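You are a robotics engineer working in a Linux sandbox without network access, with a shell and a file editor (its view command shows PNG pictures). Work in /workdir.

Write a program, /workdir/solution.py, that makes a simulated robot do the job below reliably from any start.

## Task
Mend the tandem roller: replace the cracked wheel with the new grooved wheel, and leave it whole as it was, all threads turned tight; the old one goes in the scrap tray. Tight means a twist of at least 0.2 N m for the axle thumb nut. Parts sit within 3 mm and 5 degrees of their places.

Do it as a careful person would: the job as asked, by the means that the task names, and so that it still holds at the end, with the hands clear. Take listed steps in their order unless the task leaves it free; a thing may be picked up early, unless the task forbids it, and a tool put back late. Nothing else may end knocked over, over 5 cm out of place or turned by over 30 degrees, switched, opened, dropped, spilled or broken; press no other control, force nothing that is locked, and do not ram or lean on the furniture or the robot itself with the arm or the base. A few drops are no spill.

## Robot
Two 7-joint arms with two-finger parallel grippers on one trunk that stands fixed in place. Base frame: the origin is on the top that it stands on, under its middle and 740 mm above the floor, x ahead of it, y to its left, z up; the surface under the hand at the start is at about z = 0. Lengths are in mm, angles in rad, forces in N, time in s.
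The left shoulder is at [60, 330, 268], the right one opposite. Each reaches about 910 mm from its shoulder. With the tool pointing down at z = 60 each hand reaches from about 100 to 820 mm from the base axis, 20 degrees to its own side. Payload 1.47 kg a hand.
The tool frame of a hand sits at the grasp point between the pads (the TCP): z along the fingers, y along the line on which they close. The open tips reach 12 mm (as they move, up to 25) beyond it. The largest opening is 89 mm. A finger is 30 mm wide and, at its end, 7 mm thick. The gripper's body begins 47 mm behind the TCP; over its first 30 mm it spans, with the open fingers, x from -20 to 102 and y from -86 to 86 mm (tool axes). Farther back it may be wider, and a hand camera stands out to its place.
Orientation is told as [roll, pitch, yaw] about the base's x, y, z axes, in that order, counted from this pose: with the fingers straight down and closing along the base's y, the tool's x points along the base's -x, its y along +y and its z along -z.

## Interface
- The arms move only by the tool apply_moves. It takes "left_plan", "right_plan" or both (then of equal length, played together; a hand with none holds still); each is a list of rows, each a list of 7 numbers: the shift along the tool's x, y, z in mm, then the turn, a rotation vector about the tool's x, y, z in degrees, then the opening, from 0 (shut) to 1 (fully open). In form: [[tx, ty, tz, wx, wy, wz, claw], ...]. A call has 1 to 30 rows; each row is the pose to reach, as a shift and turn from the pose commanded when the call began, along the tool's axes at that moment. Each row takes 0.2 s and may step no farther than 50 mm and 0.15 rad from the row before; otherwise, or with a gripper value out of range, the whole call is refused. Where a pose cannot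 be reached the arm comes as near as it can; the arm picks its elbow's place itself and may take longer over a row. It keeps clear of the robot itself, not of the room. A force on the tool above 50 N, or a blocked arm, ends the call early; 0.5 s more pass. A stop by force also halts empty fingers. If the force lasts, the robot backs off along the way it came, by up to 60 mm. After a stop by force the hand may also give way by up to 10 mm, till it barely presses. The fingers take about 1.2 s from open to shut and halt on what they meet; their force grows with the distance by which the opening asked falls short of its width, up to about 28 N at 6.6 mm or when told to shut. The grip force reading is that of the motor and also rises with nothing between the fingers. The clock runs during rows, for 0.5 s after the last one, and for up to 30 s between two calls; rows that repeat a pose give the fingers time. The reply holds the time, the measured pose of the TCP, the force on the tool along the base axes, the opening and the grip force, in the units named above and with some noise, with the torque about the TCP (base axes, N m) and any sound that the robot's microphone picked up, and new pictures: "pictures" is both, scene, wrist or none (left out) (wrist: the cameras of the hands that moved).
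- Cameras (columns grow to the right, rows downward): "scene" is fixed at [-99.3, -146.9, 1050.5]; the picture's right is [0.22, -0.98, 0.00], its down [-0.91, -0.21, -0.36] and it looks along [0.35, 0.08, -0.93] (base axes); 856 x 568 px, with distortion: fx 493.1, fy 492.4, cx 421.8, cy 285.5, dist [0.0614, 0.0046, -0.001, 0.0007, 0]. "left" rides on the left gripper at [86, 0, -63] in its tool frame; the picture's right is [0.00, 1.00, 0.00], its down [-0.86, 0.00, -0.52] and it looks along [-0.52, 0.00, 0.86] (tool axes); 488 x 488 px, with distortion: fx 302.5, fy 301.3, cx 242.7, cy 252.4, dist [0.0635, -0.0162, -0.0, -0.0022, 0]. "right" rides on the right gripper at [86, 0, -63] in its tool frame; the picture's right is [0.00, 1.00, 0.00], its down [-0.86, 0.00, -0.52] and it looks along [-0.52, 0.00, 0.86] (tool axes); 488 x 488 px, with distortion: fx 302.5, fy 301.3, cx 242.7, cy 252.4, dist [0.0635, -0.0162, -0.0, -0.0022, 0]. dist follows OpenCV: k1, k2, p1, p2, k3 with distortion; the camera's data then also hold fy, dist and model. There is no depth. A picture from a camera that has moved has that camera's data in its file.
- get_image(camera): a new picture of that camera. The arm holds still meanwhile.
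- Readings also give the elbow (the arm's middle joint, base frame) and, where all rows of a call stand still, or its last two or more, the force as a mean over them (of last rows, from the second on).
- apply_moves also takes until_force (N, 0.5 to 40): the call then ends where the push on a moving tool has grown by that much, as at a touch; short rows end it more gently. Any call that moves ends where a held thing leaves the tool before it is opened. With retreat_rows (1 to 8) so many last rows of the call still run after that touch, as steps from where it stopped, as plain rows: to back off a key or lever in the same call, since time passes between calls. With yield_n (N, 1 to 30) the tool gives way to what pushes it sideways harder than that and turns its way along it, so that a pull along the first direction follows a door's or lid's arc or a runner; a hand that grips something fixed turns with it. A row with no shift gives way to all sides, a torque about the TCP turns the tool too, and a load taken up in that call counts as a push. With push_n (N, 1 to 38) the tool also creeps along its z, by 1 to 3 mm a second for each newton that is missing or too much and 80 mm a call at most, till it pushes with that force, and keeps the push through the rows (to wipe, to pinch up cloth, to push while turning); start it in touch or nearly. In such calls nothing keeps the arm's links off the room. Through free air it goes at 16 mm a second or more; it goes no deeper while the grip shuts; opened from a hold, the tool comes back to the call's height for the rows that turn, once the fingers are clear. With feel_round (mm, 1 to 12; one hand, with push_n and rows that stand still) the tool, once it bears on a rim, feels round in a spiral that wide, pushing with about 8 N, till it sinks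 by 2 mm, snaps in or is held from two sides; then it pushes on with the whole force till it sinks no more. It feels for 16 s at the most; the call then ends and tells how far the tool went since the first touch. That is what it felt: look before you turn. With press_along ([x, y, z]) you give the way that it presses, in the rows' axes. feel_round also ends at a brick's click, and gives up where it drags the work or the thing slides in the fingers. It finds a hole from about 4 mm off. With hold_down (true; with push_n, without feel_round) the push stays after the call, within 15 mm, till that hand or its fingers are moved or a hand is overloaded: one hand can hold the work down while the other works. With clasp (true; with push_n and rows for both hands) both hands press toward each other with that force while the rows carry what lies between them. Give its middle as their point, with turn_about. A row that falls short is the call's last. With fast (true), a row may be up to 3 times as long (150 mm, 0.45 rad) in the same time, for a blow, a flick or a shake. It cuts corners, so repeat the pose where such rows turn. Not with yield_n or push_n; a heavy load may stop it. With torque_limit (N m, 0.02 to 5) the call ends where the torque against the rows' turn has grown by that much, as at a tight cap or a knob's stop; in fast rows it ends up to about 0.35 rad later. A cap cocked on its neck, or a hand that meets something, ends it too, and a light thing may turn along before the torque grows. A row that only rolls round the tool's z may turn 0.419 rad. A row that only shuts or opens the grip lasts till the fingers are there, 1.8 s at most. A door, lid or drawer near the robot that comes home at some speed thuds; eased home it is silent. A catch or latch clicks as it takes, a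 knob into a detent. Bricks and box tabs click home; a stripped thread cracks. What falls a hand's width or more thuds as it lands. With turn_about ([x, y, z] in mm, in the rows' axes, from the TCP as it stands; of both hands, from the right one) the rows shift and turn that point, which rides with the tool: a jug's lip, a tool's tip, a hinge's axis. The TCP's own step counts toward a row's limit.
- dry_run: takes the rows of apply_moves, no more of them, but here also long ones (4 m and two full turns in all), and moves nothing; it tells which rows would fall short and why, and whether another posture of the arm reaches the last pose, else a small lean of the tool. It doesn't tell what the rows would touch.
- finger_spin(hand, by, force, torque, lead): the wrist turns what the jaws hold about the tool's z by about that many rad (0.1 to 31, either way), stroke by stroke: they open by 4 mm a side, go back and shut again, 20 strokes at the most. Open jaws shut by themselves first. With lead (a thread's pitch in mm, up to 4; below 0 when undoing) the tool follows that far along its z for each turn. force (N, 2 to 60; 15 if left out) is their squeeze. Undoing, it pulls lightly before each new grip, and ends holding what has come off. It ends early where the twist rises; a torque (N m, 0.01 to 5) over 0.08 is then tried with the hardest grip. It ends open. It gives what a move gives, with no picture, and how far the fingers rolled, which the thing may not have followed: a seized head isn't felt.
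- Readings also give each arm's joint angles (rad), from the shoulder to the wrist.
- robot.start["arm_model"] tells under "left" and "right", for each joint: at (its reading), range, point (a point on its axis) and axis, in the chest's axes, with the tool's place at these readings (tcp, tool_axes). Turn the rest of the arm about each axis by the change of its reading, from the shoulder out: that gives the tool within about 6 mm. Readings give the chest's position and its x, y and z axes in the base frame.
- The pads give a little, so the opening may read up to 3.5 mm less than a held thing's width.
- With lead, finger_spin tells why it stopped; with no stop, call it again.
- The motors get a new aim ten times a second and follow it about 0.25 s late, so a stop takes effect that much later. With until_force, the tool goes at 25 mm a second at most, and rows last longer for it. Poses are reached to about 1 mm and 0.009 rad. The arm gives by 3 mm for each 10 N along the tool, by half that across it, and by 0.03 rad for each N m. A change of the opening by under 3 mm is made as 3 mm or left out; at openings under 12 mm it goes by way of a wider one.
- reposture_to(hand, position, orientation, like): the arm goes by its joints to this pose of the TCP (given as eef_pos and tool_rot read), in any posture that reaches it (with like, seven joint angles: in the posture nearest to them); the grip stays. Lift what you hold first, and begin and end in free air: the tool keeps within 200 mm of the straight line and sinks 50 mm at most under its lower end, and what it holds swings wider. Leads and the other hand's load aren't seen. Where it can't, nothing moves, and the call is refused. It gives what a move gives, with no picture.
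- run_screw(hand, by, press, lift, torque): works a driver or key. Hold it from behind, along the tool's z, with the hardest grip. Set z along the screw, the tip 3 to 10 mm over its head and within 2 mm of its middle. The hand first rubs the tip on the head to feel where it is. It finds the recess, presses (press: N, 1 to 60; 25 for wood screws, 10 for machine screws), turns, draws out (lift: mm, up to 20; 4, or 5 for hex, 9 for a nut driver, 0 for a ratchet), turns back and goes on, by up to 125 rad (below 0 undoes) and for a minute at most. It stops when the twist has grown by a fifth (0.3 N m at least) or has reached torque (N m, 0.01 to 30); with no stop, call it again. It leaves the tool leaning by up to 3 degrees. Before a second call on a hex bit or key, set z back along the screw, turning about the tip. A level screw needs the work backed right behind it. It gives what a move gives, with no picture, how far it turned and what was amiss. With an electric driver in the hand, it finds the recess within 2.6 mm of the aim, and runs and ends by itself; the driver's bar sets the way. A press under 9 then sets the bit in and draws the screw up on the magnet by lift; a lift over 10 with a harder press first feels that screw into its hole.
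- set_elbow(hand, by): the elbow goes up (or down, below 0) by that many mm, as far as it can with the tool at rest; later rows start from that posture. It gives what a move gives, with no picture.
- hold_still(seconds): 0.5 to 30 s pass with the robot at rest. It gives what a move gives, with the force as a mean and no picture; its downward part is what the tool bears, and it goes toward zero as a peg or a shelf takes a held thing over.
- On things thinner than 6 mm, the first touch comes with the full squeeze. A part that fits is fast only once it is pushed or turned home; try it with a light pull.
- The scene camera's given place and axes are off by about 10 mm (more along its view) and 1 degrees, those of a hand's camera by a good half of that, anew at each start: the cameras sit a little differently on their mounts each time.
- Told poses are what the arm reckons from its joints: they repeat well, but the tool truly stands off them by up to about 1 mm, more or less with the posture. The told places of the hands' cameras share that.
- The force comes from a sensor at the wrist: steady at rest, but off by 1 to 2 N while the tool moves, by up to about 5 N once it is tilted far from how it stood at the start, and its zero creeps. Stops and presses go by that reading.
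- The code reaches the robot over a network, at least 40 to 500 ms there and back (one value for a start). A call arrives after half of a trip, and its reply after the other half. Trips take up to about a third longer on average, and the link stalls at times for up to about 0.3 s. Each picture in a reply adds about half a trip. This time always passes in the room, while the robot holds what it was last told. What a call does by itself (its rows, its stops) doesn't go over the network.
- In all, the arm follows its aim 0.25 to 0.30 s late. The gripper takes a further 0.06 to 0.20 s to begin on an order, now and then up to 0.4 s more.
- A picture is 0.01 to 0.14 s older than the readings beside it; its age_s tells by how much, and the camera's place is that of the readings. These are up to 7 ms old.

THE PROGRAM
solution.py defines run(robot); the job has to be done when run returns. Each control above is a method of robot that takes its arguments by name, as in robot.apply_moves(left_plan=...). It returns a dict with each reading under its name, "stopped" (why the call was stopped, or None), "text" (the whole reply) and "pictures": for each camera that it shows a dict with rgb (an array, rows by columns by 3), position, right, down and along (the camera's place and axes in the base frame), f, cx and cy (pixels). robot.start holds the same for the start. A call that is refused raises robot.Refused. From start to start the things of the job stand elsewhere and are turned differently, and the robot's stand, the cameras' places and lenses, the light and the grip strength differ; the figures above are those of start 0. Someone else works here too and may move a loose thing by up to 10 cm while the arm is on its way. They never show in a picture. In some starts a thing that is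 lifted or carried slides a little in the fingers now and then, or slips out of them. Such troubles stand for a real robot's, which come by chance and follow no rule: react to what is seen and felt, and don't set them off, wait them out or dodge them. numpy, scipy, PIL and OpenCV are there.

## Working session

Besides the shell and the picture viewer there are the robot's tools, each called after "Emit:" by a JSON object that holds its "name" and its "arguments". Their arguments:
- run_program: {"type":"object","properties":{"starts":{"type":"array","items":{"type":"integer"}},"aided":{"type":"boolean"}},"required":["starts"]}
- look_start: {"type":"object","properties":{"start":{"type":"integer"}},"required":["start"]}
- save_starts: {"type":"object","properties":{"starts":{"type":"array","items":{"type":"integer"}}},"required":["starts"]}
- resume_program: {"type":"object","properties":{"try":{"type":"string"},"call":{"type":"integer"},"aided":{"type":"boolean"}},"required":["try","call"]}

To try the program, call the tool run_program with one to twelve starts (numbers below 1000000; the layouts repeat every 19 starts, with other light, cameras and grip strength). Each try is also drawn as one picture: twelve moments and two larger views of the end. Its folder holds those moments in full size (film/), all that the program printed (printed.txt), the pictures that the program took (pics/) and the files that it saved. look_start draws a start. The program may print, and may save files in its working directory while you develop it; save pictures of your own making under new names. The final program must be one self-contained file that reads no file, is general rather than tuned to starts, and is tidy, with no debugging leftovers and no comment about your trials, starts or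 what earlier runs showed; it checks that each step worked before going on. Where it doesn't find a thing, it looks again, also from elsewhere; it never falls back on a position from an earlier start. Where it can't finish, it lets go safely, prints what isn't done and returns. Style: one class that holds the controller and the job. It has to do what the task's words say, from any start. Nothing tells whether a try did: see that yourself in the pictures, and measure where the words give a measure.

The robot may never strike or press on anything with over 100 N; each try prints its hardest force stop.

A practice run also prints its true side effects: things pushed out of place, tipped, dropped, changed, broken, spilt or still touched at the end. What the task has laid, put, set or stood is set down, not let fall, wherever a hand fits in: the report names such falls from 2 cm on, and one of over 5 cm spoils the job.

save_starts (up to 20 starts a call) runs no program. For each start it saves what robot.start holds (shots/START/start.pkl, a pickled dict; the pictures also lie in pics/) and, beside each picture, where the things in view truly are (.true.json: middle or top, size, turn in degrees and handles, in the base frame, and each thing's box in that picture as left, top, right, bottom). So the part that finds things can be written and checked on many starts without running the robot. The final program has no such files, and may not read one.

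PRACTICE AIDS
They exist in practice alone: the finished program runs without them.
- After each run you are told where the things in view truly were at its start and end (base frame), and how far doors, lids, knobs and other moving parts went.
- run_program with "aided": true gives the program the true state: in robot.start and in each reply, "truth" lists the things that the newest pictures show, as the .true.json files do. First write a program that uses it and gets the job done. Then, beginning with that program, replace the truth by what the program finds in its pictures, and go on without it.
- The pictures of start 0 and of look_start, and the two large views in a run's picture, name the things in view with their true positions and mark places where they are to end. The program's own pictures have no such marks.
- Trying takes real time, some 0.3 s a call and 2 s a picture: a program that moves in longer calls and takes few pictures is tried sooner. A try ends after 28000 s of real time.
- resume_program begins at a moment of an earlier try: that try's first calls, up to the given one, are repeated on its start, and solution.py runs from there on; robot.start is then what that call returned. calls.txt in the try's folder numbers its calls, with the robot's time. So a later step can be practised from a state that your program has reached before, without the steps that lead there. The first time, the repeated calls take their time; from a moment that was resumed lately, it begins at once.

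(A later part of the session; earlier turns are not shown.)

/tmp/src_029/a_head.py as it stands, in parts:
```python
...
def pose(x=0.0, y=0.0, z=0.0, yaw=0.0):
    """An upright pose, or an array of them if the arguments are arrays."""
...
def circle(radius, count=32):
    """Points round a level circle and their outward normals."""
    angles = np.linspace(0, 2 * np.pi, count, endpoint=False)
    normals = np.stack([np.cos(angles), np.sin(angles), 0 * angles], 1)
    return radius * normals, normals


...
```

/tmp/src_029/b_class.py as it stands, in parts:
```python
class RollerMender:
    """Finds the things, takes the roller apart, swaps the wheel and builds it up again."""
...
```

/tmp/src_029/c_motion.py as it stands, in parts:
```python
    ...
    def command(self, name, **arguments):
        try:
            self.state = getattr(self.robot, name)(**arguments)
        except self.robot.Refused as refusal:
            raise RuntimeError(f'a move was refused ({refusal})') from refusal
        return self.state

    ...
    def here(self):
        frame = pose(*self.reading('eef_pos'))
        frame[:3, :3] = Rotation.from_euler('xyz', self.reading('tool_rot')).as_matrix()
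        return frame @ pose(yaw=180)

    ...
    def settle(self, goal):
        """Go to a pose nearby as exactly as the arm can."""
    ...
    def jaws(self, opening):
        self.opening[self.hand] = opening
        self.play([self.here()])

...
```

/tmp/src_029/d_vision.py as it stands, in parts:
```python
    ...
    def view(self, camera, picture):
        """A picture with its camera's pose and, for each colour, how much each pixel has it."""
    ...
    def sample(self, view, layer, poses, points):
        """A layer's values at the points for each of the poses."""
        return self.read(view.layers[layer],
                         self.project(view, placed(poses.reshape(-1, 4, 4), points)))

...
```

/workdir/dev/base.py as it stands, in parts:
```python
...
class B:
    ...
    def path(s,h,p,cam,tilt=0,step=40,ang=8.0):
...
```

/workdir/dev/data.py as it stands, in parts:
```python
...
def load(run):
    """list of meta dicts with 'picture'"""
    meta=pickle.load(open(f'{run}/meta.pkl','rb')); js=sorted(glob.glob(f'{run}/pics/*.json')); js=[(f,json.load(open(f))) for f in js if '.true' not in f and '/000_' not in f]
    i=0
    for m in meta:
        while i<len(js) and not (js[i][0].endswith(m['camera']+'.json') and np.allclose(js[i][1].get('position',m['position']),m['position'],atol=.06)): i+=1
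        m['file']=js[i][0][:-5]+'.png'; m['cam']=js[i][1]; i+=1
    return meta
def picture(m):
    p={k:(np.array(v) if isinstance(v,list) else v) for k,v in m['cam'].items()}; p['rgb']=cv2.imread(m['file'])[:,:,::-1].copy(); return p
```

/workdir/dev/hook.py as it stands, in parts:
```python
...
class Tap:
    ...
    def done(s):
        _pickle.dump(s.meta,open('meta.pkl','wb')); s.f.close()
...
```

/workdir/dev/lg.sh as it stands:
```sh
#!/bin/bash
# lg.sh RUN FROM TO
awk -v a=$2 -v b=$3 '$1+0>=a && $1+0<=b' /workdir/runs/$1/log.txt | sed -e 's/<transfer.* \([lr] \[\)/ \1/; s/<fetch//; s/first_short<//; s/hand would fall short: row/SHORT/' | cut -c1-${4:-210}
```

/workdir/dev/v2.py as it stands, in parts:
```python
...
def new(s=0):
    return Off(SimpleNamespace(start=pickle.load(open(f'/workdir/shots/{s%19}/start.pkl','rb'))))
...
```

View /workdir/runs/030_start347/film.png

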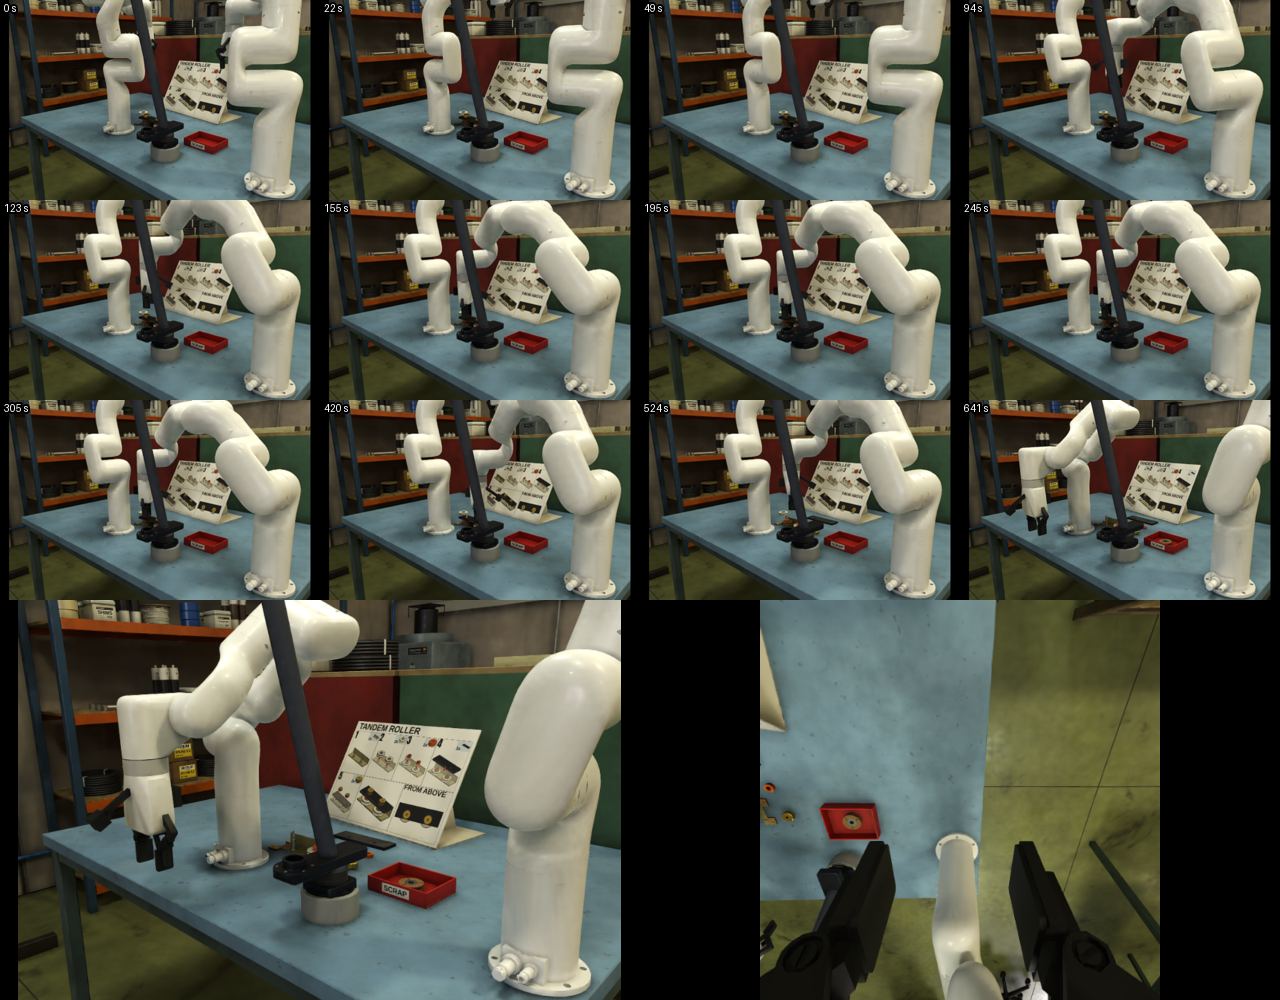

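```bash
cd /workdir; dev/lg.sh 030_start347 355 400 330
```

```text
355 583.1 dry route<travel<use
356 589.5 apply_ follow<travel<use<step_with r [472.9, -330.0, 507.0] yaw -0.3 lean 0.4 F [-0.2, -0.2, -0.4] Tz 0.0 w 54.0 g 0.0 q [0.9, -0.0, -0.8, 1.2, -0.0, 1.9, 0.0]
357 591.4 repost take_posture<use<step_with<step_with r [472.0, -330.0, 508.3] yaw 0.1 lean 0.0 F [-0.3, -0.1, -0.3] Tz 0.01 w 54.0 g 0.0 q [1.7, -0.3, -1.3, 1.2, -0.3, 2.0, 0.2]
358 594.3 repost take_posture<use<step_with<step_with l [472.0, 330.0, 508.9] yaw -0.2 lean 0.1 F [-0.1, -0.2, -0.2] Tz 0.0 w 88.8 g 0.0 q [0.1, -0.0, -0.1, 1.2, -0.0, 1.9, -0.0]
359 594.3 dry route<choose<square_grasp
360 594.3 dry route<travel<approach
361 599.6 apply_ follow<travel<approach<take l [308.9, 430.7, 84.4] yaw 22.6 lean 0.1 F [0.2, -0.5, -0.2] Tz 0.01 w 76.0 g 0.1 q [-0.2, -0.4, -0.2, 2.9, -0.1, 0.7, 0.1]
362 599.6 pic left look<look<approach<take
362 599.6 ## recognise white <302.3 425.9 0.0 y0.0 l0.0> 0.69
363 601.9 apply_ follow<settle<take<step_with l [302.6, 426.1, 46.4] yaw 22.0 lean 0.3 F [-0.2, -0.3, 0.0] Tz 0.0 w 76.0 g 0.0 q [-0.2, -0.3, -0.2, 3.0, -0.1, 0.5, 0.1]
364 604.1 apply_ feel<take<step_with<step_with l [302.4, 425.1, 24.5] yaw 22.2 lean 0.2 F [-0.2, -0.3, 0.1] Tz 0.0 w 76.0 g 0.1 q [-0.2, -0.2, -0.2, 3.0, -0.1, 0.4, 0.1]
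365 605.5 apply_ follow<settle<take<step_with l [302.4, 425.2, 24.6] yaw 22.3 lean 0.2 F [-0.2, -0.3, -0.1] Tz 0.01 w 76.0 g 0.1 q [-0.2, -0.2, -0.2, 3.0, -0.1, 0.4, 0.1]
366 606.8 apply_ follow<settle<take<step_with l [302.5, 426.8, 24.5] yaw 22.3 lean 0.4 F [0.0, -0.4, 0.0] Tz 0.0 w 76.0 g 0.0 q [-0.2, -0.2, -0.2, 3.0, -0.1, 0.4, 0.1]
367 608.2 apply_ follow<settle<take<step_with l [301.9, 425.8, 24.6] yaw 22.3 lean 0.2 F [0.1, -0.4, 0.4] Tz 0.01 w 76.0 g 0.1 q [-0.2, -0.2, -0.2, 3.0, -0.1, 0.4, 0.1]
368 610.7 apply_ jaws<close_on<take<step_with l [302.1, 425.7, 24.8] yaw 22.3 lean 0.1 F [0.1, -0.2, 0.2] Tz 0.0 w 46.4 g 27.7 q [-0.2, -0.2, -0.2, 3.0, -0.1, 0.4, 0.1]
368 610.7 ## hold new wheel
369 613.1 apply_ feel<take<step_with<step_with l [301.8, 425.9, 44.6] yaw 22.3 lean 0.1 F [-0.1, -0.4, -0.2] Tz 0.0 w 46.4 g 27.5 q [-0.2, -0.3, -0.2, 3.0, -0.1, 0.5, 0.1]
370 613.1 dry route<choose<park
371 613.1 dry route<travel<lay
372 620.2 apply_ follow<travel<lay<park l [-174.7, 271.5, 71.5] yaw 179.9 lean 0.1 F [-0.7, -0.4, -0.1] Tz 0.01 w 46.4 g 27.2 q [-2.6, -0.8, -1.0, 3.0, -0.9, 0.9, 0.4]
373 621.9 set_el travel<lay<park<step_with l [-174.6, 272.0, 70.9] yaw 179.8 lean 0.1 F [-0.6, -0.4, -0.4] Tz 0.01 w 46.4 g 27.6 q [-3.0, -0.6, -0.5, 3.0, -0.5, 0.7, 0.1] left hand out of reach, approached as far as the arm can: row 1
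374 624.6 apply_ feel<lay<park<step_with l [-175.6, 270.3, 37.3] yaw 179.8 lean 0.0 F [-0.3, -0.5, -0.4] Tz 0.0 w 46.4 g 27.9 q [-2.8, -0.4, -0.8, 3.0, -0.7, 0.5, 0.2]
375 627.3 apply_ feel<lay<park<step_with l [-175.9, 270.0, 24.8] yaw 179.9 lean 0.0 F [-0.3, -0.2, -0.3] Tz 0.02 w 46.4 g 26.7 q [-2.7, -0.3, -0.9, 3.0, -0.6, 0.4, 0.2] stopped in row 9 (left hand): the force on the tool changed by as much as was asked; the commanded pose now lies on the row's line, as far along as the tool got
376 628.8 apply_ jaws<let_go<lay<park l [-175.9, 270.0, 24.7] yaw 179.8 lean 0.0 F [-0.5, -0.5, 0.0] Tz 0.01 w 59.6 g 0.1 q [-2.7, -0.3, -0.9, 3.0, -0.6, 0.4, 0.2] heard: thud, thud
377 630.3 apply_ follow<let_go<lay<park l [-175.2, 270.2, 69.5] yaw -179.7 lean 0.2 F [-0.3, -0.5, 0.1] Tz 0.01 w 59.6 g 0.1 q [-2.8, -0.6, -0.8, 3.0, -0.6, 0.7, 0.2]
378 630.3 dry route<travel<use left SHORT 7, 8, 9, 10, 11, 12, 13, 14, 15, 16, 17, 18, 19, 20, 21 (row 7: the arm would meet the robot's body; short by 21.0 mm and 0.07 rad; another posture of the arm reaches t
379 630.3 dry route<travel<use left SHORT 6, 7, 8, 9, 10, 11, 12, 13, 14, 15, 16, 17, 18 (row 6: the arm would meet the robot's body; short by 42.0 mm and 0.14 rad; another posture of the arm reaches the last p
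379 630.3 ## TROUBLE new wheel the arm finds no way there
380 633.4 apply_ feel<back_off l [-175.7, 270.0, 90.8] yaw -179.7 lean 0.2 F [0.1, -0.4, -0.1] Tz 0.01 w 59.6 g 0.1 q [-2.8, -0.7, -0.8, 3.0, -0.6, 0.9, 0.2]
381 633.4 dry route<travel<use left SHORT 6, 7, 8, 9, 10, 11, 12, 13, 14, 15, 16, 17, 18, 19, 20 (row 6: the arm would meet the robot's body; short by 4.0 mm and 0.017 rad; another posture of the arm reaches th
382 633.4 dry route<travel<use left SHORT 6, 7, 8, 9, 10, 11, 12, 13, 14, 15, 16, 17, 18 (row 6: the arm would meet the robot's body; short by 44.0 mm and 0.157 rad; another posture of the arm reaches the last 
382 633.4 ## TROUBLE new wheel the arm finds no way there
383 633.4 dry route<travel<use left SHORT 6, 7, 8, 9, 10, 11, 12, 13, 14, 15, 16, 17, 18, 19, 20 (row 6: the arm would meet the robot's body; short by 4.0 mm and 0.017 rad; another posture of the arm reaches th
384 633.4 dry route<travel<use left SHORT 6, 7, 8, 9, 10, 11, 12, 13, 14, 15, 16, 17, 18 (row 6: the arm would meet the robot's body; short by 44.0 mm and 0.157 rad; another posture of the arm reaches the last 
384 633.4 ## TROUBLE new wheel the arm finds no way there
385 633.4 dry route<travel<use left SHORT 6, 7, 8, 9, 10, 11, 12, 13, 14, 15, 16, 17, 18, 19, 20 (row 6: the arm would meet the robot's body; short by 4.0 mm and 0.017 rad; another posture of the arm reaches th
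386 633.4 dry route<travel<use left SHORT 6, 7, 8, 9, 10, 11, 12, 13, 14, 15, 16, 17, 18 (row 6: the arm would meet the robot's body; short by 44.0 mm and 0.157 rad; another posture of the arm reaches the last 
386 633.4 ## TROUBLE new wheel the arm finds no way there
387 633.4 dry route<travel<use left SHORT 6, 7, 8, 9, 10, 11, 12, 13, 14, 15, 16, 17, 18, 19, 20 (row 6: the arm would meet the robot's body; short by 4.0 mm and 0.017 rad; another posture of the arm reaches th
388 633.4 dry route<travel<use left SHORT 6, 7, 8, 9, 10, 11, 12, 13, 14, 15, 16, 17, 18 (row 6: the arm would meet the robot's body; short by 44.0 mm and 0.157 rad; another posture of the arm reaches the last 
388 633.4 ## TROUBLE new wheel the arm finds no way there
389 633.4 dry route<travel<use left SHORT 6, 7, 8, 9, 10, 11, 12, 13, 14, 15, 16, 17, 18, 19, 20 (row 6: the arm would meet the robot's body; short by 4.0 mm and 0.017 rad; another posture of the arm reaches th
390 633.4 dry route<travel<use left SHORT 6, 7, 8, 9, 10, 11, 12, 13, 14, 15, 16, 17, 18 (row 6: the arm would meet the robot's body; short by 44.0 mm and 0.157 rad; another posture of the arm reaches the last 
390 633.4 ## TROUBLE new wheel the arm finds no way there
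391 633.4 dry route<travel<use left SHORT 6, 7, 8, 9, 10, 11, 12, 13, 14, 15, 16, 17, 18, 19, 20 (row 6: the arm would meet the robot's body; short by 4.0 mm and 0.017 rad; another posture of the arm reaches th
392 633.4 dry route<travel<use left SHORT 6, 7, 8, 9, 10, 11, 12, 13, 14, 15, 16, 17, 18 (row 6: the arm would meet the robot's body; short by 44.0 mm and 0.157 rad; another posture of the arm reaches the last 
392 633.4 ## TROUBLE new wheel the arm finds no way there
393 633.4 dry route<travel<use left SHORT 6, 7, 8, 9, 10, 11, 12, 13, 14, 15, 16, 17, 18, 19, 20 (row 6: the arm would meet the robot's body; short by 4.0 mm and 0.017 rad; another posture of the arm reaches th
394 633.4 dry route<travel<use left SHORT 6, 7, 8, 9, 10, 11, 12, 13, 14, 15, 16, 17, 18 (row 6: the arm would meet the robot's body; short by 44.0 mm and 0.157 rad; another posture of the arm reaches the last 
394 633.4 ## TROUBLE new wheel the arm finds no way there
395 633.4 dry route<travel<use left SHORT 6, 7, 8, 9, 10, 11, 12, 13, 14, 15, 16, 17, 18, 19, 20 (row 6: the arm would meet the robot's body; short by 4.0 mm and 0.017 rad; another posture of the arm reaches th
396 633.4 dry route<travel<use left SHORT 6, 7, 8, 9, 10, 11, 12, 13, 14, 15, 16, 17, 18 (row 6: the arm would meet the robot's body; short by 44.0 mm and 0.157 rad; another posture of the arm reaches the last 
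396 633.4 ## TROUBLE new wheel the arm finds no way there
397 633.4 dry route<travel<use left SHORT 6, 7, 8, 9, 10, 11, 12, 13, 14, 15, 16, 17, 18, 19, 20 (row 6: the arm would meet the robot's body; short by 4.0 mm and 0.017 rad; another posture of the arm reaches th
398 633.4 dry route<travel<use left SHORT 6, 7, 8, 9, 10, 11, 12, 13, 14, 15, 16, 17, 18 (row 6: the arm would meet the robot's body; short by 44.0 mm and 0.157 rad; another posture of the arm reaches the last 
398 633.4 ## TROUBLE new wheel the arm finds no way there
398 633.4 ## FAILED the new wheel: the arm finds no way there
398 633.4 Traceback (most recent call last):
```

```bash
cd /workdir; dev/lg.sh 030_start304 189 202 250; echo; dev/lg.sh 030_start367 272 300 200; echo; dev/lg.sh 030_start452 296 325 200
```

```text
189 311.4 apply_ feel<lay<park<step_with l [335.4, 60.9, 27.4] yaw 59.8 lean 0.2 F [0.3, 0.8, 0.4] Tz 0.0 w 26.9 g 23.6 q [0.7, 0.1, 0.1, 2.6, -0.0, 0.4, 1.8] stopped in row 9 (left hand): the force on the tool changed by as much as was asked; the co
190 312.7 apply_ jaws<let_go<lay<park l [335.4, 60.8, 27.4] yaw 59.8 lean 0.2 F [0.5, 0.5, 0.1] Tz 0.01 w 38.8 g 0.0 q [0.7, 0.1, 0.1, 2.6, -0.0, 0.4, 1.8]
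191 314.1 apply_ follow<let_go<lay<park l [335.4, 61.2, 72.6] yaw 59.8 lean 0.1 F [0.3, 0.0, 0.2] Tz 0.01 w 38.8 g 0.1 q [0.7, 0.0, 0.1, 2.5, 0.0, 0.6, 1.8]
192 314.1 dry route<choose<square_grasp
193 314.1 dry route<travel<approach
194 319.4 apply_ follow<travel<approach<take l [143.5, 100.3, 113.9] yaw -89.6 lean 0.2 F [0.4, 0.4, -0.2] Tz 0.01 w 58.8 g 0.0 q [1.2, -0.7, -0.0, 3.0, -0.0, 0.8, -0.3]
195 319.4 pic left look<look<approach<take
195 319.4 ## on roller dark <144.2 101.0 29.0 y-89.9 l0.0> 0.95
196 321.1 apply_ follow<settle<take<step_with l [144.0, 101.2, 70.7] yaw -90.1 lean 0.2 F [0.4, 0.4, -0.1] Tz 0.01 w 58.8 g 0.1 q [1.2, -0.5, 0.0, 3.0, -0.0, 0.6, -0.3]
197 322.9 apply_ feel<take<step_with<step_with l [144.0, 100.8, 53.5] yaw -89.6 lean 0.6 F [0.5, 0.6, -0.3] Tz 0.01 w 58.8 g 0.1 q [1.2, -0.4, -0.0, 3.0, 0.0, 0.5, -0.4]
198 324.9 apply_ jaws<close_on<take<step_with l [143.8, 100.6, 54.0] yaw -89.6 lean 0.7 F [-1.1, 0.7, 1.8] Tz 0.01 w 46.1 g 24.0 q [1.2, -0.4, -0.0, 3.0, 0.0, 0.5, -0.4] stops so far: 1, the hardest at 50 N stopped in row 1 (left hand): the force on 
198 324.9 ## hold cover
199 327.8 apply_ feel<take<step_with<step_with l [144.0, 100.7, 80.8] yaw -89.6 lean 0.5 F [0.0, 0.4, -1.3] Tz 0.01 w 46.1 g 23.7 q [1.2, -0.5, -0.0, 3.0, 0.0, 0.7, -0.4] stops so far: 1, the hardest at 50 N
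200 327.8 dry route<choose<park
201 327.8 dry route<travel<lay
202 330.2 apply_ follow<travel<lay<park l [256.2, 100.5, 70.4] yaw -89.7 lean 0.4 F [0.4, 0.5, -0.9] Tz 0.01 w 46.1 g 24.0 q [1.0, -0.3, -0.2, 2.8, -0.1, 0.6, -0.6] stops so far: 1, the hardest at 50 N

272 432.4 apply_ jaws<let_go<mount_part<mount_part r [509.6, -65.2, 29.7] yaw -89.9 lean 0.1 F [-0.1, 0.2, -0.3] Tz 0.02 w 60.1 g 0.0 q [0.7, 0.5, -0.2, 2.0, 0.2, 0.6, 2.0]
273 433.7 apply_ follow<let_go<mount_part<mount_part r [509.7, -65.7, 75.0] yaw -89.9 lean 0.0 F [-0.2, 0.3, -0.2] Tz 0.02 w 60.1 g 0.1 q [0.8, 0.4, -0.2, 2.0, 0.1, 0.8, 2.0]
274 433.7 dry route<choose<square_grasp
275 433.7 dry route<travel<approach
276 440.0 apply_ follow<travel<approach<take r [529.4, 14.9, 87.3] yaw 81.1 lean 0.1 F [-0.1, -0.1, -0.5] Tz 0.02 w 50.1 g 0.0 q [0.4, 0.6, 0.3, 1.7, -0.2, 0.9, -0.7]
277 440.0 pic right look<look<approach<take
277 440.0 ## recognise orange <529.3 14.3 0.0 y0.0 l0.0> 1.00
278 441.7 apply_ follow<settle<take<step_with r [529.4, 14.3, 43.6] yaw 81.6 lean 0.1 F [-0.1, -0.2, -0.2] Tz 0.02 w 50.1 g 0.1 q [0.4, 0.6, 0.3, 1.8, -0.2, 0.8, -0.6]
279 443.5 apply_ feel<take<step_with<step_with r [529.6, 14.4, 27.0] yaw 81.0 lean 0.0 F [-0.1, 0.3, -0.3] Tz 0.02 w 50.1 g 0.1 q [0.4, 0.7, 0.3, 1.8, -0.2, 0.8, -0.6]
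280 445.2 apply_ jaws<close_on<take<step_with r [529.6, 14.6, 27.3] yaw 81.1 lean 0.1 F [-0.3, 0.0, -0.4] Tz 0.02 w 0.0 g 11.3 q [0.4, 0.7, 0.3, 1.8, -0.2, 0.8, -0.6]
280 445.2 ## TROUBLE spacer the fingers did not close on it
281 446.7 apply_ jaws<back_off r [529.6, 14.5, 27.2] yaw 81.1 lean 0.1 F [0.0, 0.1, -0.4] Tz 0.02 w 12.0 g 0.1 q [0.4, 0.7, 0.3, 1.8, -0.2, 0.8, -0.6]
282 450.6 apply_ feel<back_off r [529.3, 15.0, 90.5] yaw 81.1 lean 0.1 F [-0.1, 0.0, -0.6] Tz 0.02 w 12.0 g 0.0 q [0.4, 0.5, 0.3, 1.7, -0.2, 0.9, -0.7]
283 450.6 dry route<choose<views_round
284 450.6 dry route<travel<views_round
285 454.0 apply_ follow<travel<views_round<locate r [529.7, 13.7, 134.5] yaw 151.3 lean 0.3 F [0.0, -0.2, -0.6] Tz 0.01 w 88.4 g 0.0 q [0.2, 0.5, 0.6, 1.7, -0.3, 1.0, -1.8]
286 454.0 pic right look<look<views_round<locate
287 454.0 dry route<choose<views_round
288 454.0 dry route<travel<views_round
289 458.9 apply_ follow<travel<views_round<locate r [529.1, 14.8, 135.3] yaw 36.4 lean 0.2 F [0.0, 0.0, -0.1] Tz 0.02 w 88.4 g 0.1 q [0.5, 0.5, 0.2, 1.7, -0.1, 1.0, 0.1]
290 458.9 pic right look<look<views_round<locate
291 458.9 dry route<choose<views_round
292 458.9 dry route<travel<views_round
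293 463.9 apply_ follow<travel<views_round<locate r [529.8, 13.8, 135.2] yaw -78.9 lean 0.2 F [-0.1, 0.1, -0.2] Tz 0.02 w 88.4 g 0.1 q [0.7, 0.5, -0.1, 1.7, 0.1, 1.0, 2.0]
294 463.9 pic right look<look<views_round<locate
294 463.9 ## spot orange <620.0 37.5 9.1 y-5.9 l177.5> 1.91 510
295 463.9 dry route<choose<views_round
296 463.9 dry route<travel<views_round
297 468.2 apply_ follow<travel<views_round<locate r [611.8, 32.0, 135.1] yaw -81.6 lean 0.3 F [-0.3, -0.1, -0.3] Tz 0.02 w 88.4 g 0.1 q [0.7, 0.8, -0.1, 1.2, 0.1, 1.2, 2.0]
298 468.2 pic right look<look<views_round<locate
299 468.2 dry route<choose<views_round
300 468.2 dry route<travel<views_round

296 415.0 apply_ follow<let_go<mount_part<mount_part r [549.5, -58.1, 99.8] yaw 0.3 lean 0.1 F [0.2, 0.2, -0.6] Tz -0.01 w 58.2 g 0.0 q [0.3, 0.5, 0.2, 1.8, -0.1, 0.9, 0.6]
297 415.0 dry route<choose<square_grasp
298 415.0 dry route<travel<approach
299 417.5 apply_ follow<travel<approach<take r [510.6, -266.0, 87.5] yaw 7.6 lean 0.2 F [0.0, -0.1, -0.3] Tz 0.0 w 55.7 g 0.0 q [-0.0, 0.2, 0.2, 2.3, -0.0, 0.7, 0.0]
300 417.5 pic right look<look<approach<take
300 417.5 ## recognise brass <511.2 -266.1 0.0 y0.0 l0.0> 0.98
301 418.8 apply_ follow<settle<take<step_with r [511.3, -266.3, 51.4] yaw 8.2 lean 0.1 F [0.4, 0.4, -0.5] Tz -0.01 w 55.7 g 0.0 q [-0.0, 0.3, 0.2, 2.3, -0.1, 0.6, 0.0]
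302 420.6 apply_ feel<take<step_with<step_with r [510.9, -266.2, 27.5] yaw 8.2 lean 0.4 F [0.1, 0.1, -0.2] Tz 0.0 w 55.7 g 0.0 q [-0.0, 0.3, 0.1, 2.3, -0.1, 0.5, 0.1]
303 422.2 apply_ jaws<close_on<take<step_with r [511.0, -266.1, 27.7] yaw 8.2 lean 0.3 F [0.1, -0.2, -0.1] Tz -0.01 w 0.0 g 18.4 q [-0.0, 0.3, 0.1, 2.3, -0.1, 0.5, 0.1]
303 422.2 ## TROUBLE thumb nut the fingers did not close on it
304 423.2 apply_ jaws<back_off r [511.0, -266.1, 27.6] yaw 8.2 lean 0.3 F [0.1, 0.0, -0.2] Tz 0.0 w 12.2 g 0.1 q [-0.0, 0.3, 0.1, 2.3, -0.1, 0.5, 0.1]
305 427.0 apply_ feel<back_off r [510.6, -265.6, 90.0] yaw 8.1 lean 0.3 F [-0.1, 0.0, -0.5] Tz -0.01 w 12.2 g 0.1 q [-0.0, 0.2, 0.2, 2.3, -0.1, 0.7, 0.0]
306 427.0 dry route<choose<views_round
307 427.0 dry route<travel<views_round
308 431.1 apply_ follow<travel<views_round<locate r [511.7, -266.4, 134.8] yaw 123.0 lean 0.2 F [0.4, 0.0, -0.3] Tz 0.0 w 89.0 g 0.1 q [-0.2, 0.1, 0.3, 2.2, -0.0, 0.8, -2.0]
309 431.1 pic right look<look<views_round<locate
310 431.1 dry route<choose<views_round
311 431.1 dry route<travel<views_round
312 435.3 apply_ follow<travel<views_round<locate r [511.3, -266.1, 134.8] yaw 7.9 lean 0.1 F [0.2, 0.3, -0.3] Tz -0.01 w 89.0 g 0.1 q [-0.1, 0.1, 0.2, 2.2, -0.0, 0.8, 0.0]
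313 435.3 pic right look<look<views_round<locate
314 435.3 dry route<choose<views_round
315 435.3 dry route<travel<views_round
316 439.5 apply_ follow<travel<views_round<locate r [511.2, -266.1, 135.2] yaw -106.8 lean 0.4 F [0.3, 0.0, -0.4] Tz -0.01 w 89.0 g 0.1 q [0.0, 0.1, 0.1, 2.2, -0.0, 0.8, 2.0]
317 439.5 pic right look<look<views_round<locate
317 439.5 ## spot brass <583.8 -215.0 -0.1 y2.8 l3.3> 1.70 517
318 439.5 dry route<choose<views_round
319 439.5 dry route<travel<views_round
320 442.9 apply_ follow<travel<views_round<locate r [583.9, -214.7, 135.0] yaw -102.7 lean 0.4 F [0.1, 0.4, 0.0] Tz -0.01 w 89.0 g 0.0 q [0.1, 0.3, 0.1, 1.9, -0.1, 0.9, 2.1]
321 442.9 pic right look<look<views_round<locate
322 442.9 dry route<choose<views_round
323 442.9 dry route<travel<views_round
324 447.1 apply_ follow<travel<views_round<locate r [583.7, -215.6, 135.2] yaw 12.5 lean 0.2 F [0.2, -0.1, -0.2] Tz -0.02 w 89.0 g 0.2 q [-0.2, 0.3, 0.4, 1.9, -0.2, 0.9, 0.1]
325 447.1 pic right look<look<views_round<locate
```

```bash
cd /workdir; cat dev/data.py; sed -n 1,40p dev/v11.py; grep -h "passed its limit" runs/0[12-3]*/log.txt | awk '{print $4}' | sort | uniq -c; grep -l "passed its limit" runs/0[12-3]*/log.txt
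```

```text
import glob,json,pickle,cv2,numpy as np
def load(run):
    """list of meta dicts with 'picture'"""
    meta=pickle.load(open(f'{run}/meta.pkl','rb')); js=sorted(glob.glob(f'{run}/pics/*.json')); js=[(f,json.load(open(f))) for f in js if '.true' not in f and '/000_' not in f]
    i=0
    for m in meta:
        while i<len(js) and not (js[i][0].endswith(m['camera']+'.json') and np.allclose(js[i][1].get('position',m['position']),m['position'],atol=.06)): i+=1
        m['file']=js[i][0][:-5]+'.png'; m['cam']=js[i][1]; i+=1
    return meta
def picture(m):
    p={k:(np.array(v) if isinstance(v,list) else v) for k,v in m['cam'].items()}; p['rgb']=cv2.imread(m['file'])[:,:,::-1].copy(); return p
# bird's-eye rectified crops in the roller frame: RUN z calls...
import sys; sys.path.insert(0,'/workdir/dev')
from v2 import *
run=sys.argv[1]; z=float(sys.argv[2]); meta=load('runs/'+run); m=new(int(run.split('start')[1])); A=[]
roller=[x['spot']['roller'] for x in meta if 'spot' in x][0]
k=3; u,v=np.meshgrid(np.arange(-130,130,1/k),np.arange(90,-70,-1/k))
for n in map(int,sys.argv[3:]):
    x=[x for x in meta if x['n']>=n][0]; p=picture(x); view=m.view(x['camera'],p); m.mount=x['mount']
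    P=placed(roller,np.stack([u,v,0*u+z],-1).reshape(-1,3)); px=m.project(view,P).reshape(*u.shape,2).astype('f4')
    im=cv2.remap(p['rgb'][:,:,::-1].copy(),px,None,cv2.INTER_CUBIC); im=(255*(im/255.)**.7).astype('u1')
    for a in range(-120,121,10):
        for b in range(-60,81,10): cv2.circle(im,(int((a+130)*k),int((90-b)*k)),2 if a%40==0 and b%40==0 else 0,(255,0,255),-1)
    A.append(im)
while len(A)%2: A.append(A[0]*0)
cv2.imwrite('v/a.png',np.vstack([np.hstack(A[i:i+2]) for i in range(0,len(A),2)]))
      1 drag<approach<take<step_with
      2 jaws<close_on<take<step_with
runs/017_start0/log.txt
runs/027_start10/log.txt
runs/030_start304/log.txt
```

```bash
cd /workdir; cat dev/v2.py | head -30; grep -B3 -A2 "passed its limit" runs/017_start0/log.txt | cut -c1-260; cat > dev/v12.py <<'E'
# bench maps: count of overview views that see bench
import sys; sys.path.insert(0,'/workdir/dev')
from v2 import *
A=[]
for run in sys.argv[1:]:
    meta=load('runs/'+run); m=new(int(run.split('start')[1])%19)
    views=[m.view(x['camera'],picture(x)) for x in meta if 'survey' in x['where']]
    x,y=np.mgrid[1100:-500:-5,800:-800:-5]; cells=pose(x.ravel(),y.ravel())
    S=np.array([m.sample(v,'bench',cells,np.zeros((1,3))).reshape(x.shape)>0.5 for v in views])
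    src=[np.max([s for s,v in zip(S,views) if v.camera==c],0) for c in ('scene','left','right')]
    im=np.dstack(src).astype('u1')*255
    for p in ((0,0),(60,330),(60,-330)): cv2.circle(im,((800-p[1])//5,(1100-p[0])//5),4,(0,128,255),-1)
    cv2.putText(im,run[4:],(5,15),0,.5,(0,128,255)); A.append(im)
while len(A)%4: A.append(A[0]*0)
cv2.imwrite('v/a.png',np.vstack([np.hstack(A[i:i+4]) for i in range(0,len(A),4)]))
E
python3 dev/v12.py $(cd runs; ls -d 030_*)
```

```text
import sys; sys.path.insert(0,'/workdir/dev'); sys.path.insert(0,'/workdir')
from data import *
from solution import *
from solution import _fmt
import pickle,time
class Off(RollerMender):
    def note(s,*a): print('  ##',*[_fmt(x) for x in a])
def new(s=0):
    return Off(SimpleNamespace(start=pickle.load(open(f'/workdir/shots/{s%19}/start.pkl','rb'))))
if __name__=='__main__':
  import v1
  for run in sys.argv[1:]:
    s=int(run.split('start')[1]); meta=load(run); m=new(s); t=v1.truth(s); print(run)
    k=[i for i,x in enumerate(meta) if x['camera']=='scene'][1]
    views=[m.view(x['camera'],picture(x)) for x in meta[11:k]]; m.hand=meta[11]['camera']
    m.roller=t['roller']@pose(8,-10,0,3); t0=time.time()
    for sp in (8,1.5,1.5): m.calibrate(views,sp)
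    print(v1.err(m.roller,t['roller']),time.time()-t0)
    print([sum(m.outline_match(view, COVER, f @ pose(0, COVER_Y, COVER_Z), 3, 'bench')[0] for view in views) for f in (m.roller,m.roller@pose(yaw=180))])
    for x in meta[k+1:]:
        v=m.view(x['camera'],picture(x))
        if apart(x['hand'],t['wheel'])<30: f=m.recognise(v,NEW_WHEEL,t['wheel']@pose(20,20),130); print('wheel',v1.err(f,t['wheel']))
        else: f=m.recognise(v,TRAY,t['tray']@pose(20,20),130); print('tray',v1.err(f,t['tray']))
333 470.9 apply_ follow<settle<take<step_with l [142.7, 101.1, 70.2] yaw -90.2 lean 0.2 F [-0.3, 0.0, 0.5] Tz 0.0 w 58.7 g 0.1 q [1.3, -0.5, -0.1, 3.0, -0.0, 0.6, -0.3]
334 471.9 apply_ follow<settle<take<step_with l [142.8, 101.2, 70.3] yaw -90.2 lean 0.2 F [-0.4, 0.1, 0.7] Tz 0.0 w 58.7 g 0.1 q [1.3, -0.5, -0.1, 3.0, -0.0, 0.6, -0.3]
335 473.6 apply_ feel<take<step_with<step_with l [143.6, 100.8, 53.0] yaw -90.2 lean 0.3 F [-0.3, 0.1, 0.6] Tz 0.0 w 58.7 g 0.2 q [1.3, -0.4, -0.1, 3.0, -0.0, 0.5, -0.3]
336 475.6 apply_ jaws<close_on<take<step_with l [143.3, 101.5, 52.1] yaw -90.2 lean 0.5 F [-0.7, -0.3, -0.6] Tz -0.01 w 46.1 g 18.5 q [1.3, -0.4, -0.1, 3.0, -0.0, 0.5, -0.3] stops so far: 1, the hardest at 50 N stopped in row 1 (left hand): the force on the to
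336 475.6 ## hold cover
336 475.6    truth grooved[135.0, 61.0, 13.0]y-86.0t0 carriag[143.0, 101.0, 35.0]y-90.0t3 cracked[135.0, 139.0, 13.0]y-87.0t0
```

View /workdir/v/a.png

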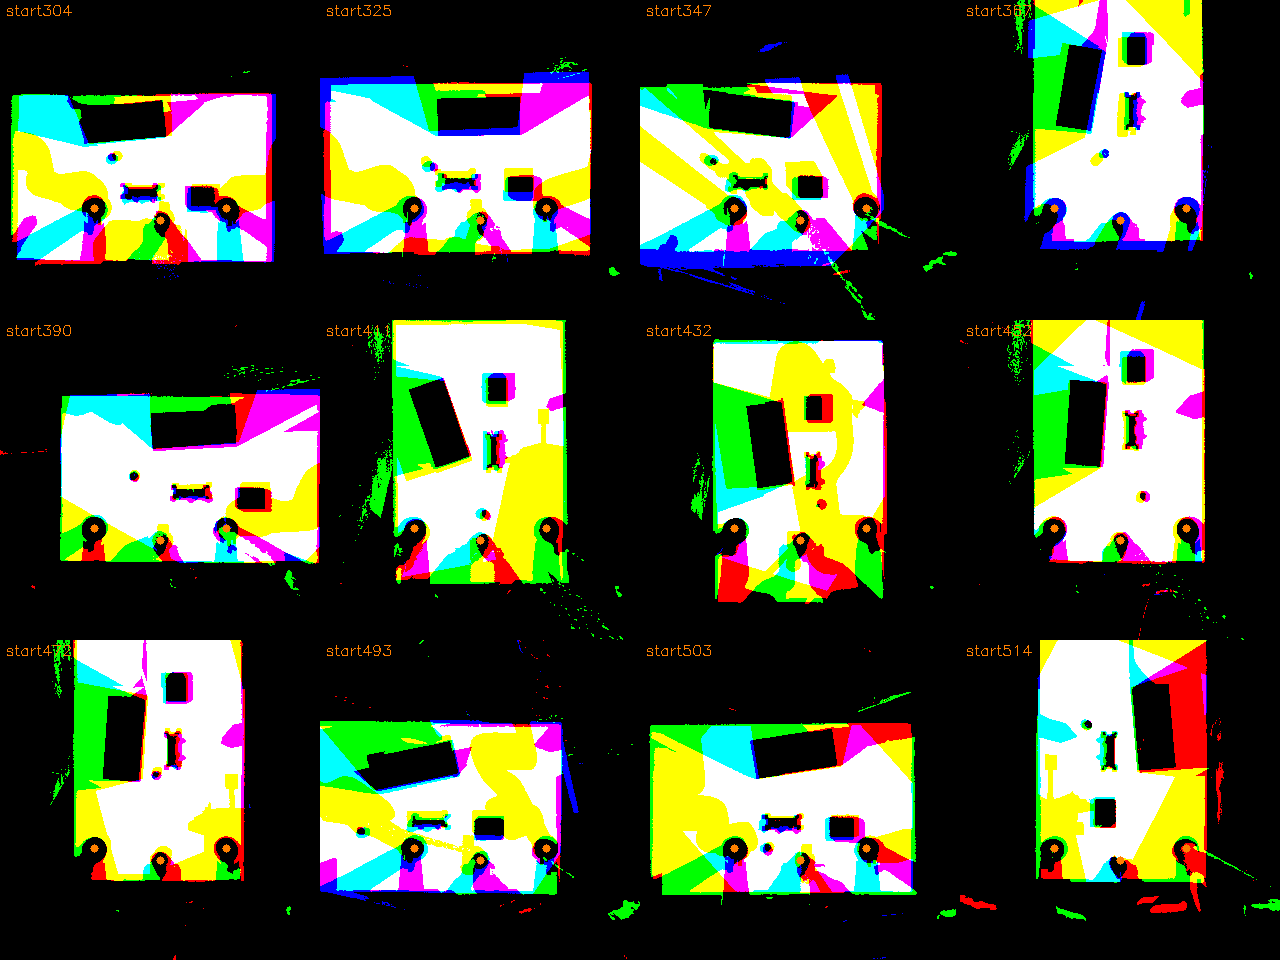

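```bash
cd /workdir; cat dev/x1.py | head -50; sed -n 195,199p runs/030_start304/calls.txt | cut -c1-200; grep -n "close_on" runs/030_start304/log.txt | sed -n 1,40p | cut -c1-90 | tail -22
```

```text
def run(robot):
    import pickle
    t=Tap(robot); t.troubles=[]
    rep=robot.hold_still(seconds=0.5)
    t.start=dict(rep); t.start['arm_model']={'left':{'point':[[60,330,0]]},'right':{'point':[[60,-330,0]]}}; t.start['chest position']=[0,0,268]
    m=RollerMender(t); t.ctl=m; m.hand='right'; m.opening['right']=58
    def show(tag):
        r=robot.get_image(camera='right')
        print(tag,_fmt(m.here()),m.reading('force'),[(x['name'][:6],x['centre'],x['yaw'],x['tilt']) for x in r['truth'] if x['name'] in('carriage cover','axle thumb nut')])
    def drag(at,z,d,force,mode):
        m.follow(m.line(pose(*at,90,75))); m.jaws(0)
        m.feel(pose(*at,z+25+8,75),4,step=4); m.feel(pose(*at,z+25-8,75),force)
        print('touch',_fmt(m.here()),m.reading('force'))
        goal=pose(*d)@m.here()
        if mode:
            try: s=m.play(m.line(goal,2.5),push_n=force,**mode); print(m.state['text'][-300:])
            except RuntimeError as e: s=str(e)
        else: s=m.feel(goal,12,step=4)
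        print(s,_fmt(m.here()),m.reading('force'))
        m.follow(m.line(raised(m.here(),70))); m.jaws(60); show('after')
    show('before')
    drag((315,-92),8.5,(30,10),5,dict(until_force=12))
    drag((322,-85),8.5,(0,35),5,dict(yield_n=10))
    t.done()
195 319.6 s get_image
196 321.1 s apply_moves
197 322.9 s apply_moves
198 324.9 s apply_moves
199 327.8 s apply_moves
254:240 383.6 apply_ jaws<close_on<take<step_with l [136.6, 139.6, 31.3] yaw 0.2 lean 0.0 
287:268 423.4 apply_ jaws<close_on<take<step_with l [317.9, 239.9, 24.3] yaw -63.9 lean 0.
333:310 453.8 apply_ jaws<close_on<take<step_with l [-144.4, 161.3, 26.9] yaw -5.3 lean 0.
358:331 484.5 apply_ jaws<close_on<take<step_with l [256.6, 100.7, 24.9] yaw -90.1 lean 0.
386:355 514.4 apply_ jaws<close_on<take<step_with l [336.5, 140.1, 27.1] yaw -64.5 lean 0.
403:369 536.2 apply_ jaws<close_on<regrip<tighten l [135.6, 139.6, 70.1] yaw 71.7 lean 0.2
407:373 545.5 apply_ jaws<close_on<regrip<tighten l [135.9, 139.6, 69.2] yaw 71.5 lean 0.2
411:377 555.3 apply_ jaws<close_on<regrip<tighten l [135.5, 139.7, 67.7] yaw 71.8 lean 0.2
415:381 564.7 apply_ jaws<close_on<regrip<tighten l [135.6, 139.5, 67.6] yaw 71.7 lean 0.1
419:385 574.2 apply_ jaws<close_on<regrip<tighten l [136.1, 139.8, 66.2] yaw 71.8 lean 0.2
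423:389 583.7 apply_ jaws<close_on<regrip<tighten l [135.8, 139.6, 65.7] yaw 71.5 lean 0.2
427:393 593.4 apply_ jaws<close_on<regrip<tighten l [135.7, 139.2, 65.0] yaw 71.3 lean 0.2
432:397 603.2 apply_ jaws<close_on<regrip<turn_on l [135.9, 139.3, 64.0] yaw -78.4 lean 0.
468:431 649.2 apply_ jaws<close_on<take<step_with l [335.3, 62.8, 27.4] yaw 60.9 lean 0.5 
484:444 668.0 apply_ jaws<close_on<regrip<tighten l [135.9, 61.2, 69.9] yaw 70.8 lean 0.1 
490:450 680.2 apply_ jaws<close_on<regrip<tighten l [136.2, 61.8, 68.7] yaw 70.4 lean 0.3 
494:454 690.0 apply_ jaws<close_on<regrip<tighten l [135.8, 61.6, 68.0] yaw 70.6 lean 0.2 
499:459 701.4 apply_ jaws<close_on<regrip<tighten l [136.0, 61.3, 67.7] yaw 70.4 lean 0.2 
503:463 711.4 apply_ jaws<close_on<regrip<tighten l [136.0, 61.6, 66.5] yaw 70.5 lean 0.1 
507:467 721.2 apply_ jaws<close_on<regrip<tighten l [135.9, 61.9, 65.0] yaw 70.5 lean 0.2 
515:475 735.5 apply_ jaws<close_on<regrip<tighten l [135.2, 62.2, 65.7] yaw 70.5 lean 0.6 
520:479 743.7 apply_ jaws<close_on<regrip<turn_on l [135.6, 61.2, 64.4] yaw -89.8 lean 0.4
```

```bash
cd /workdir; cat > dev/x2.py <<'E'
def run(robot):
    t=Tap(robot); t.troubles=[]
    rep=robot.hold_still(seconds=0.5)
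    t.start=dict(rep); t.start['arm_model']={'left':{'point':[[60,330,0]]},'right':{'point':[[60,-330,0]]}}; t.start['chest position']=[0,0,268]
    m=RollerMender(t); t.ctl=m; m.hand='left'; m.opening['left']=59
    for mode in (0,1,2):
      for dz in (0,1.5):
        out=[]
        for dx in (1,1.6,0.5,-1,-1.6,1):
            m.settle(pose(143+dx,100.8,53.4+dz,-89.7))
            h=m.here()
            rows=[[0,0,0,0,0,0,w/88.9] for w in ([0],[49,45,41,0],[48,0])[mode]]
            c=m.state['clock']
            r=m.command('apply_moves',left_plan=rows)
            out.append('%.1f/%.1f:%s F%s t%.1f'%(h[0,3]-143,h[2,3],'STOP' if r['stopped'] else '',r['left_force'],r['clock']-c))
            m.jaws(59)
        print(mode,dz,*out,sep=' | ')
    t.done()
E
cat src/a_head.py src/b_class.py src/c_motion.py src/d_vision.py src/e_job.py dev/hook.py dev/x2.py > solution.py
```

```text
(no output)
```

Emit:
{"name": "resume_program", "arguments": {"try": "030_start304", "call": 197, "aided": true}}

```text
start 304: the program ran to its end; ended at 524 s after 135 calls; force stops 0; side effects: none; picture: runs/031_start304/film.png
truly, at the start (base frame, mm): grooved wheel middle [317.0, 239.0, 7.0], turned 117.0 degrees; grooved wheel middle [135.0, 61.0, 13.0], turned -90.0 degrees; carriage cover middle [143.0, 100.0, 34.0], turned -90.0 degrees; axle thumb nut middle [135.0, 139.0, 45.0], turned -90.0 degrees; axle thumb nut middle [135.0, 61.0, 45.0], turned -90.0 degrees; cracked wheel middle [135.0, 139.0, 13.0], turned -90.0 degrees; scrap tray top [120.0, -200.0, 4.0], turned -90.0 degrees; leaflet middle [494.0, 183.0, 133.0], turned -85.0 degrees
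truly, at the end (base frame, mm): grooved wheel middle [317.0, 239.0, 7.0], turned 117.0 degrees; grooved wheel middle [136.0, 61.0, 17.0], turned -90.0 degrees; carriage cover middle [147.0, 99.0, 36.0], turned -90.0 degrees; axle thumb nut middle [335.0, 140.0, 8.0], turned -143.0 degrees; axle thumb nut middle [335.0, 61.0, 8.0], turned 59.0 degrees; cracked wheel middle [137.0, 139.0, 17.0], turned -88.0 degrees; scrap tray top [120.0, -200.0, 4.0], turned -90.0 degrees; tandem roller carriage middle [145.0, 100.0, 27.0], turned -90.0 degrees; scrap tray middle [120.0, -200.0, 15.0], turned -90.0 degrees; leaflet middle [494.0, 183.0, 133.0], turned -85.0 degrees
0 | 0 | 1.4/53.9: F[0.3, 0.1, 1.1] t1.9 | 1.3/54.2: F[0.1, 1.2, 3.1] t1.9 | 0.4/53.5: F[0.3, 0.5, -0.3] t2.1 | -0.7/53.8: F[3.7, 1.7, 3.0] t1.9 | -1.9/53.6: F[3.1, 2.2, 3.1] t2.2 | 1.2/53.3: F[0.5, 0.1, -0.2] t1.8
0 | 1.5 | 1.3/55.6: F[3.5, 2.0, 3.0] t1.9 | 1.5/54.7: F[0.2, 0.8, 0.0] t1.9 | 0.7/54.8: F[0.2, 0.5, 0.4] t2.1 | -0.7/55.1: F[4.0, 2.2, 2.4] t2.1 | -1.7/55.0: F[0.2, 1.2, 3.1] t2.1 | 0.8/54.9: F[0.6, 1.2, 3.3] t2.1
1 | 0 | 0.8/53.5: F[0.3, 0.6, 0.4] t1.9 | 1.1/53.8: F[0.5, 0.6, 0.1] t1.9 | 0.0/53.9: F[3.5, 2.2, 2.8] t2.1 | -1.5/53.2: F[5.1, 1.5, 0.5] t2.6 | -1.5/53.2: F[4.7, 2.6, 3.4] t2.3 | 1.2/53.1: F[0.5, 0.3, 0.0] t1.9
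1 | 1.5 | 1.1/54.2: F[0.0, 0.1, 0.3] t2.2 | 1.1/55.1: F[0.3, 0.4, 0.2] t2.0 | 0.3/54.5: F[3.5, 1.0, 0.0] t2.3 | -1.5/54.7: F[0.0, 0.3, 0.1] t2.4 | -1.5/55.0: F[3.1, 2.7, 3.1] t3.1 | 1.2/55.2: F[0.2, 0.5, 0.3] t1.9
2 | 0 | 1.0/53.2: F[0.3, 0.5, 0.4] t2.3 | 2.1/53.2: F[0.0, 0.6, 0.3] t2.3 | 0.3/53.6: F[0.6, 0.3, 0.1] t2.3 | -1.2/53.7: F[0.4, -0.2, 1.2] t2.1 | -1.9/53.2: F[4.1, 1.3, 0.6] t2.3 | 1.1/53.4: F[1.1, 0.5, 0.1] t2.2
2 | 1.5 | 1.4/54.4: F[3.1, 0.9, 0.2] t2.1 | 1.7/54.7: F[3.4, 1.1, 0.4] t2.3 | 0.2/54.8: F[1.4, 0.1, 0.5] t2.5 | -1.5/55.1: F[1.0, 1.0, 0.5] t2.3 | -1.5/54.7: F[1.2, 1.5, 3.8] t2.3 | 1.5/55.2: F[0.2, 0.4, 0.4] t2.1
```

```bash
cd /workdir; cat > dev/x2.py <<'E'
def run(robot):
    rows=[[0,0,0,0,0,0,w/88.9] for w in [0]]
    r=robot.apply_moves(left_plan=rows,pictures='wrist'); print(r['text'][:900]); print([(x['name'][:9],x.get('centre'),x.get('tilt')) for x in r['truth']])
E
cp dev/x2.py solution.py
```

```text
(no output)
```

Emit:
{"name": "resume_program", "arguments": {"try": "030_start304", "call": 197, "aided": true}}

```text
start 304: the program ran to its end; ended at 325 s after 1 calls; force stops 1, the hardest at 50 N; side effects: tr cover is still touched; picture: runs/032_start304/film.png
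truly, at the start (base frame, mm): grooved wheel middle [317.0, 239.0, 7.0], turned 117.0 degrees; grooved wheel middle [135.0, 61.0, 13.0], turned -90.0 degrees; carriage cover middle [143.0, 100.0, 34.0], turned -90.0 degrees; axle thumb nut middle [135.0, 139.0, 45.0], turned -90.0 degrees; axle thumb nut middle [135.0, 61.0, 45.0], turned -90.0 degrees; cracked wheel middle [135.0, 139.0, 13.0], turned -90.0 degrees; scrap tray top [120.0, -200.0, 4.0], turned -90.0 degrees; leaflet middle [494.0, 183.0, 133.0], turned -85.0 degrees
truly, at the end (base frame, mm): grooved wheel middle [317.0, 239.0, 7.0], turned 117.0 degrees; grooved wheel middle [135.0, 61.0, 13.0], turned -89.0 degrees; carriage cover middle [143.0, 101.0, 34.0], turned -90.0 degrees; axle thumb nut middle [335.0, 140.0, 8.0], turned -143.0 degrees; axle thumb nut middle [335.0, 61.0, 8.0], turned 59.0 degrees; cracked wheel middle [135.0, 139.0, 13.0], turned -89.0 degrees; scrap tray top [120.0, -200.0, 4.0], turned -90.0 degrees; tandem roller carriage middle [143.0, 100.0, 24.0], turned -90.0 degrees; scrap tray middle [120.0, -200.0, 15.0], turned -90.0 degrees; leaflet middle [494.0, 183.0, 133.0], turned -85.0 degrees
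clock: 324.9
left_eef_pos: [144.1, 100.6, 54.1]
left_tool_rot: [0.009, -0.007, 1.578]
left_force: [-1.1, 0.7, 1.8]
left_mean force: [-0.33, 0.87, 0.95]
left_ft_torque: [0.08, 0.11, 0.01]
left_width: 46.1
left_grasp_force: 23.6
left_joint angles: [1.222, -0.414, -0.007, 3.023, 0.007, 0.543, -0.354]
left_elbow: [35.7, 395.9, 557.0]
right_eef_pos: [471.7, -330.4, 508.9]
right_tool_rot: [0.003, 0.002, 3.142]
right_force: [0.3, 0.2, 0.0]
right_mean force: [0.21, 0.14, 0.19]
right_ft_torque: [-0.02, 0.03, 0.02]
right_width: 88.7
right_grasp_force: 0.0
right_joint angles: [1.627, -0.281, -1.281, 1.237, -0.297, 1.97, 0.239]
right_elbow: [114.0, -394.1, 554.0]
left joints allow a turn about the tool's z of: [3.491, -3.84]
chest position: [-0.0, -0.1, 268.1]
chest axes: [[1.0, 0.0, 0.0], [0.0, 1.0, 0.0], [0.0, 0.0, 1.0]]
stops so far: 1, the hardest at 50 N
stopped in row 1 (left hand): the force 
[('grooved w', [317.0, 239.0, 7.0], 0), ('grooved w', [135.0, 61.0, 13.0], 0), ('carriage ', [143.0, 101.0, 34.0], 2), ('axle thum', [335.0, 140.0, 8.0], 0), ('axle thum', [335.0, 61.0, 8.0], 0), ('cracked w', [135.0, 139.0, 13.0], 0), ('scrap tra', None, None), ('tandem ro', [143.0, 100.0, 24.0], 0), ('scrap tra', [120.0, -200.0, 15.0], 0), ('leaflet', [494.0, 183.0, 133.0], 0)]
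```

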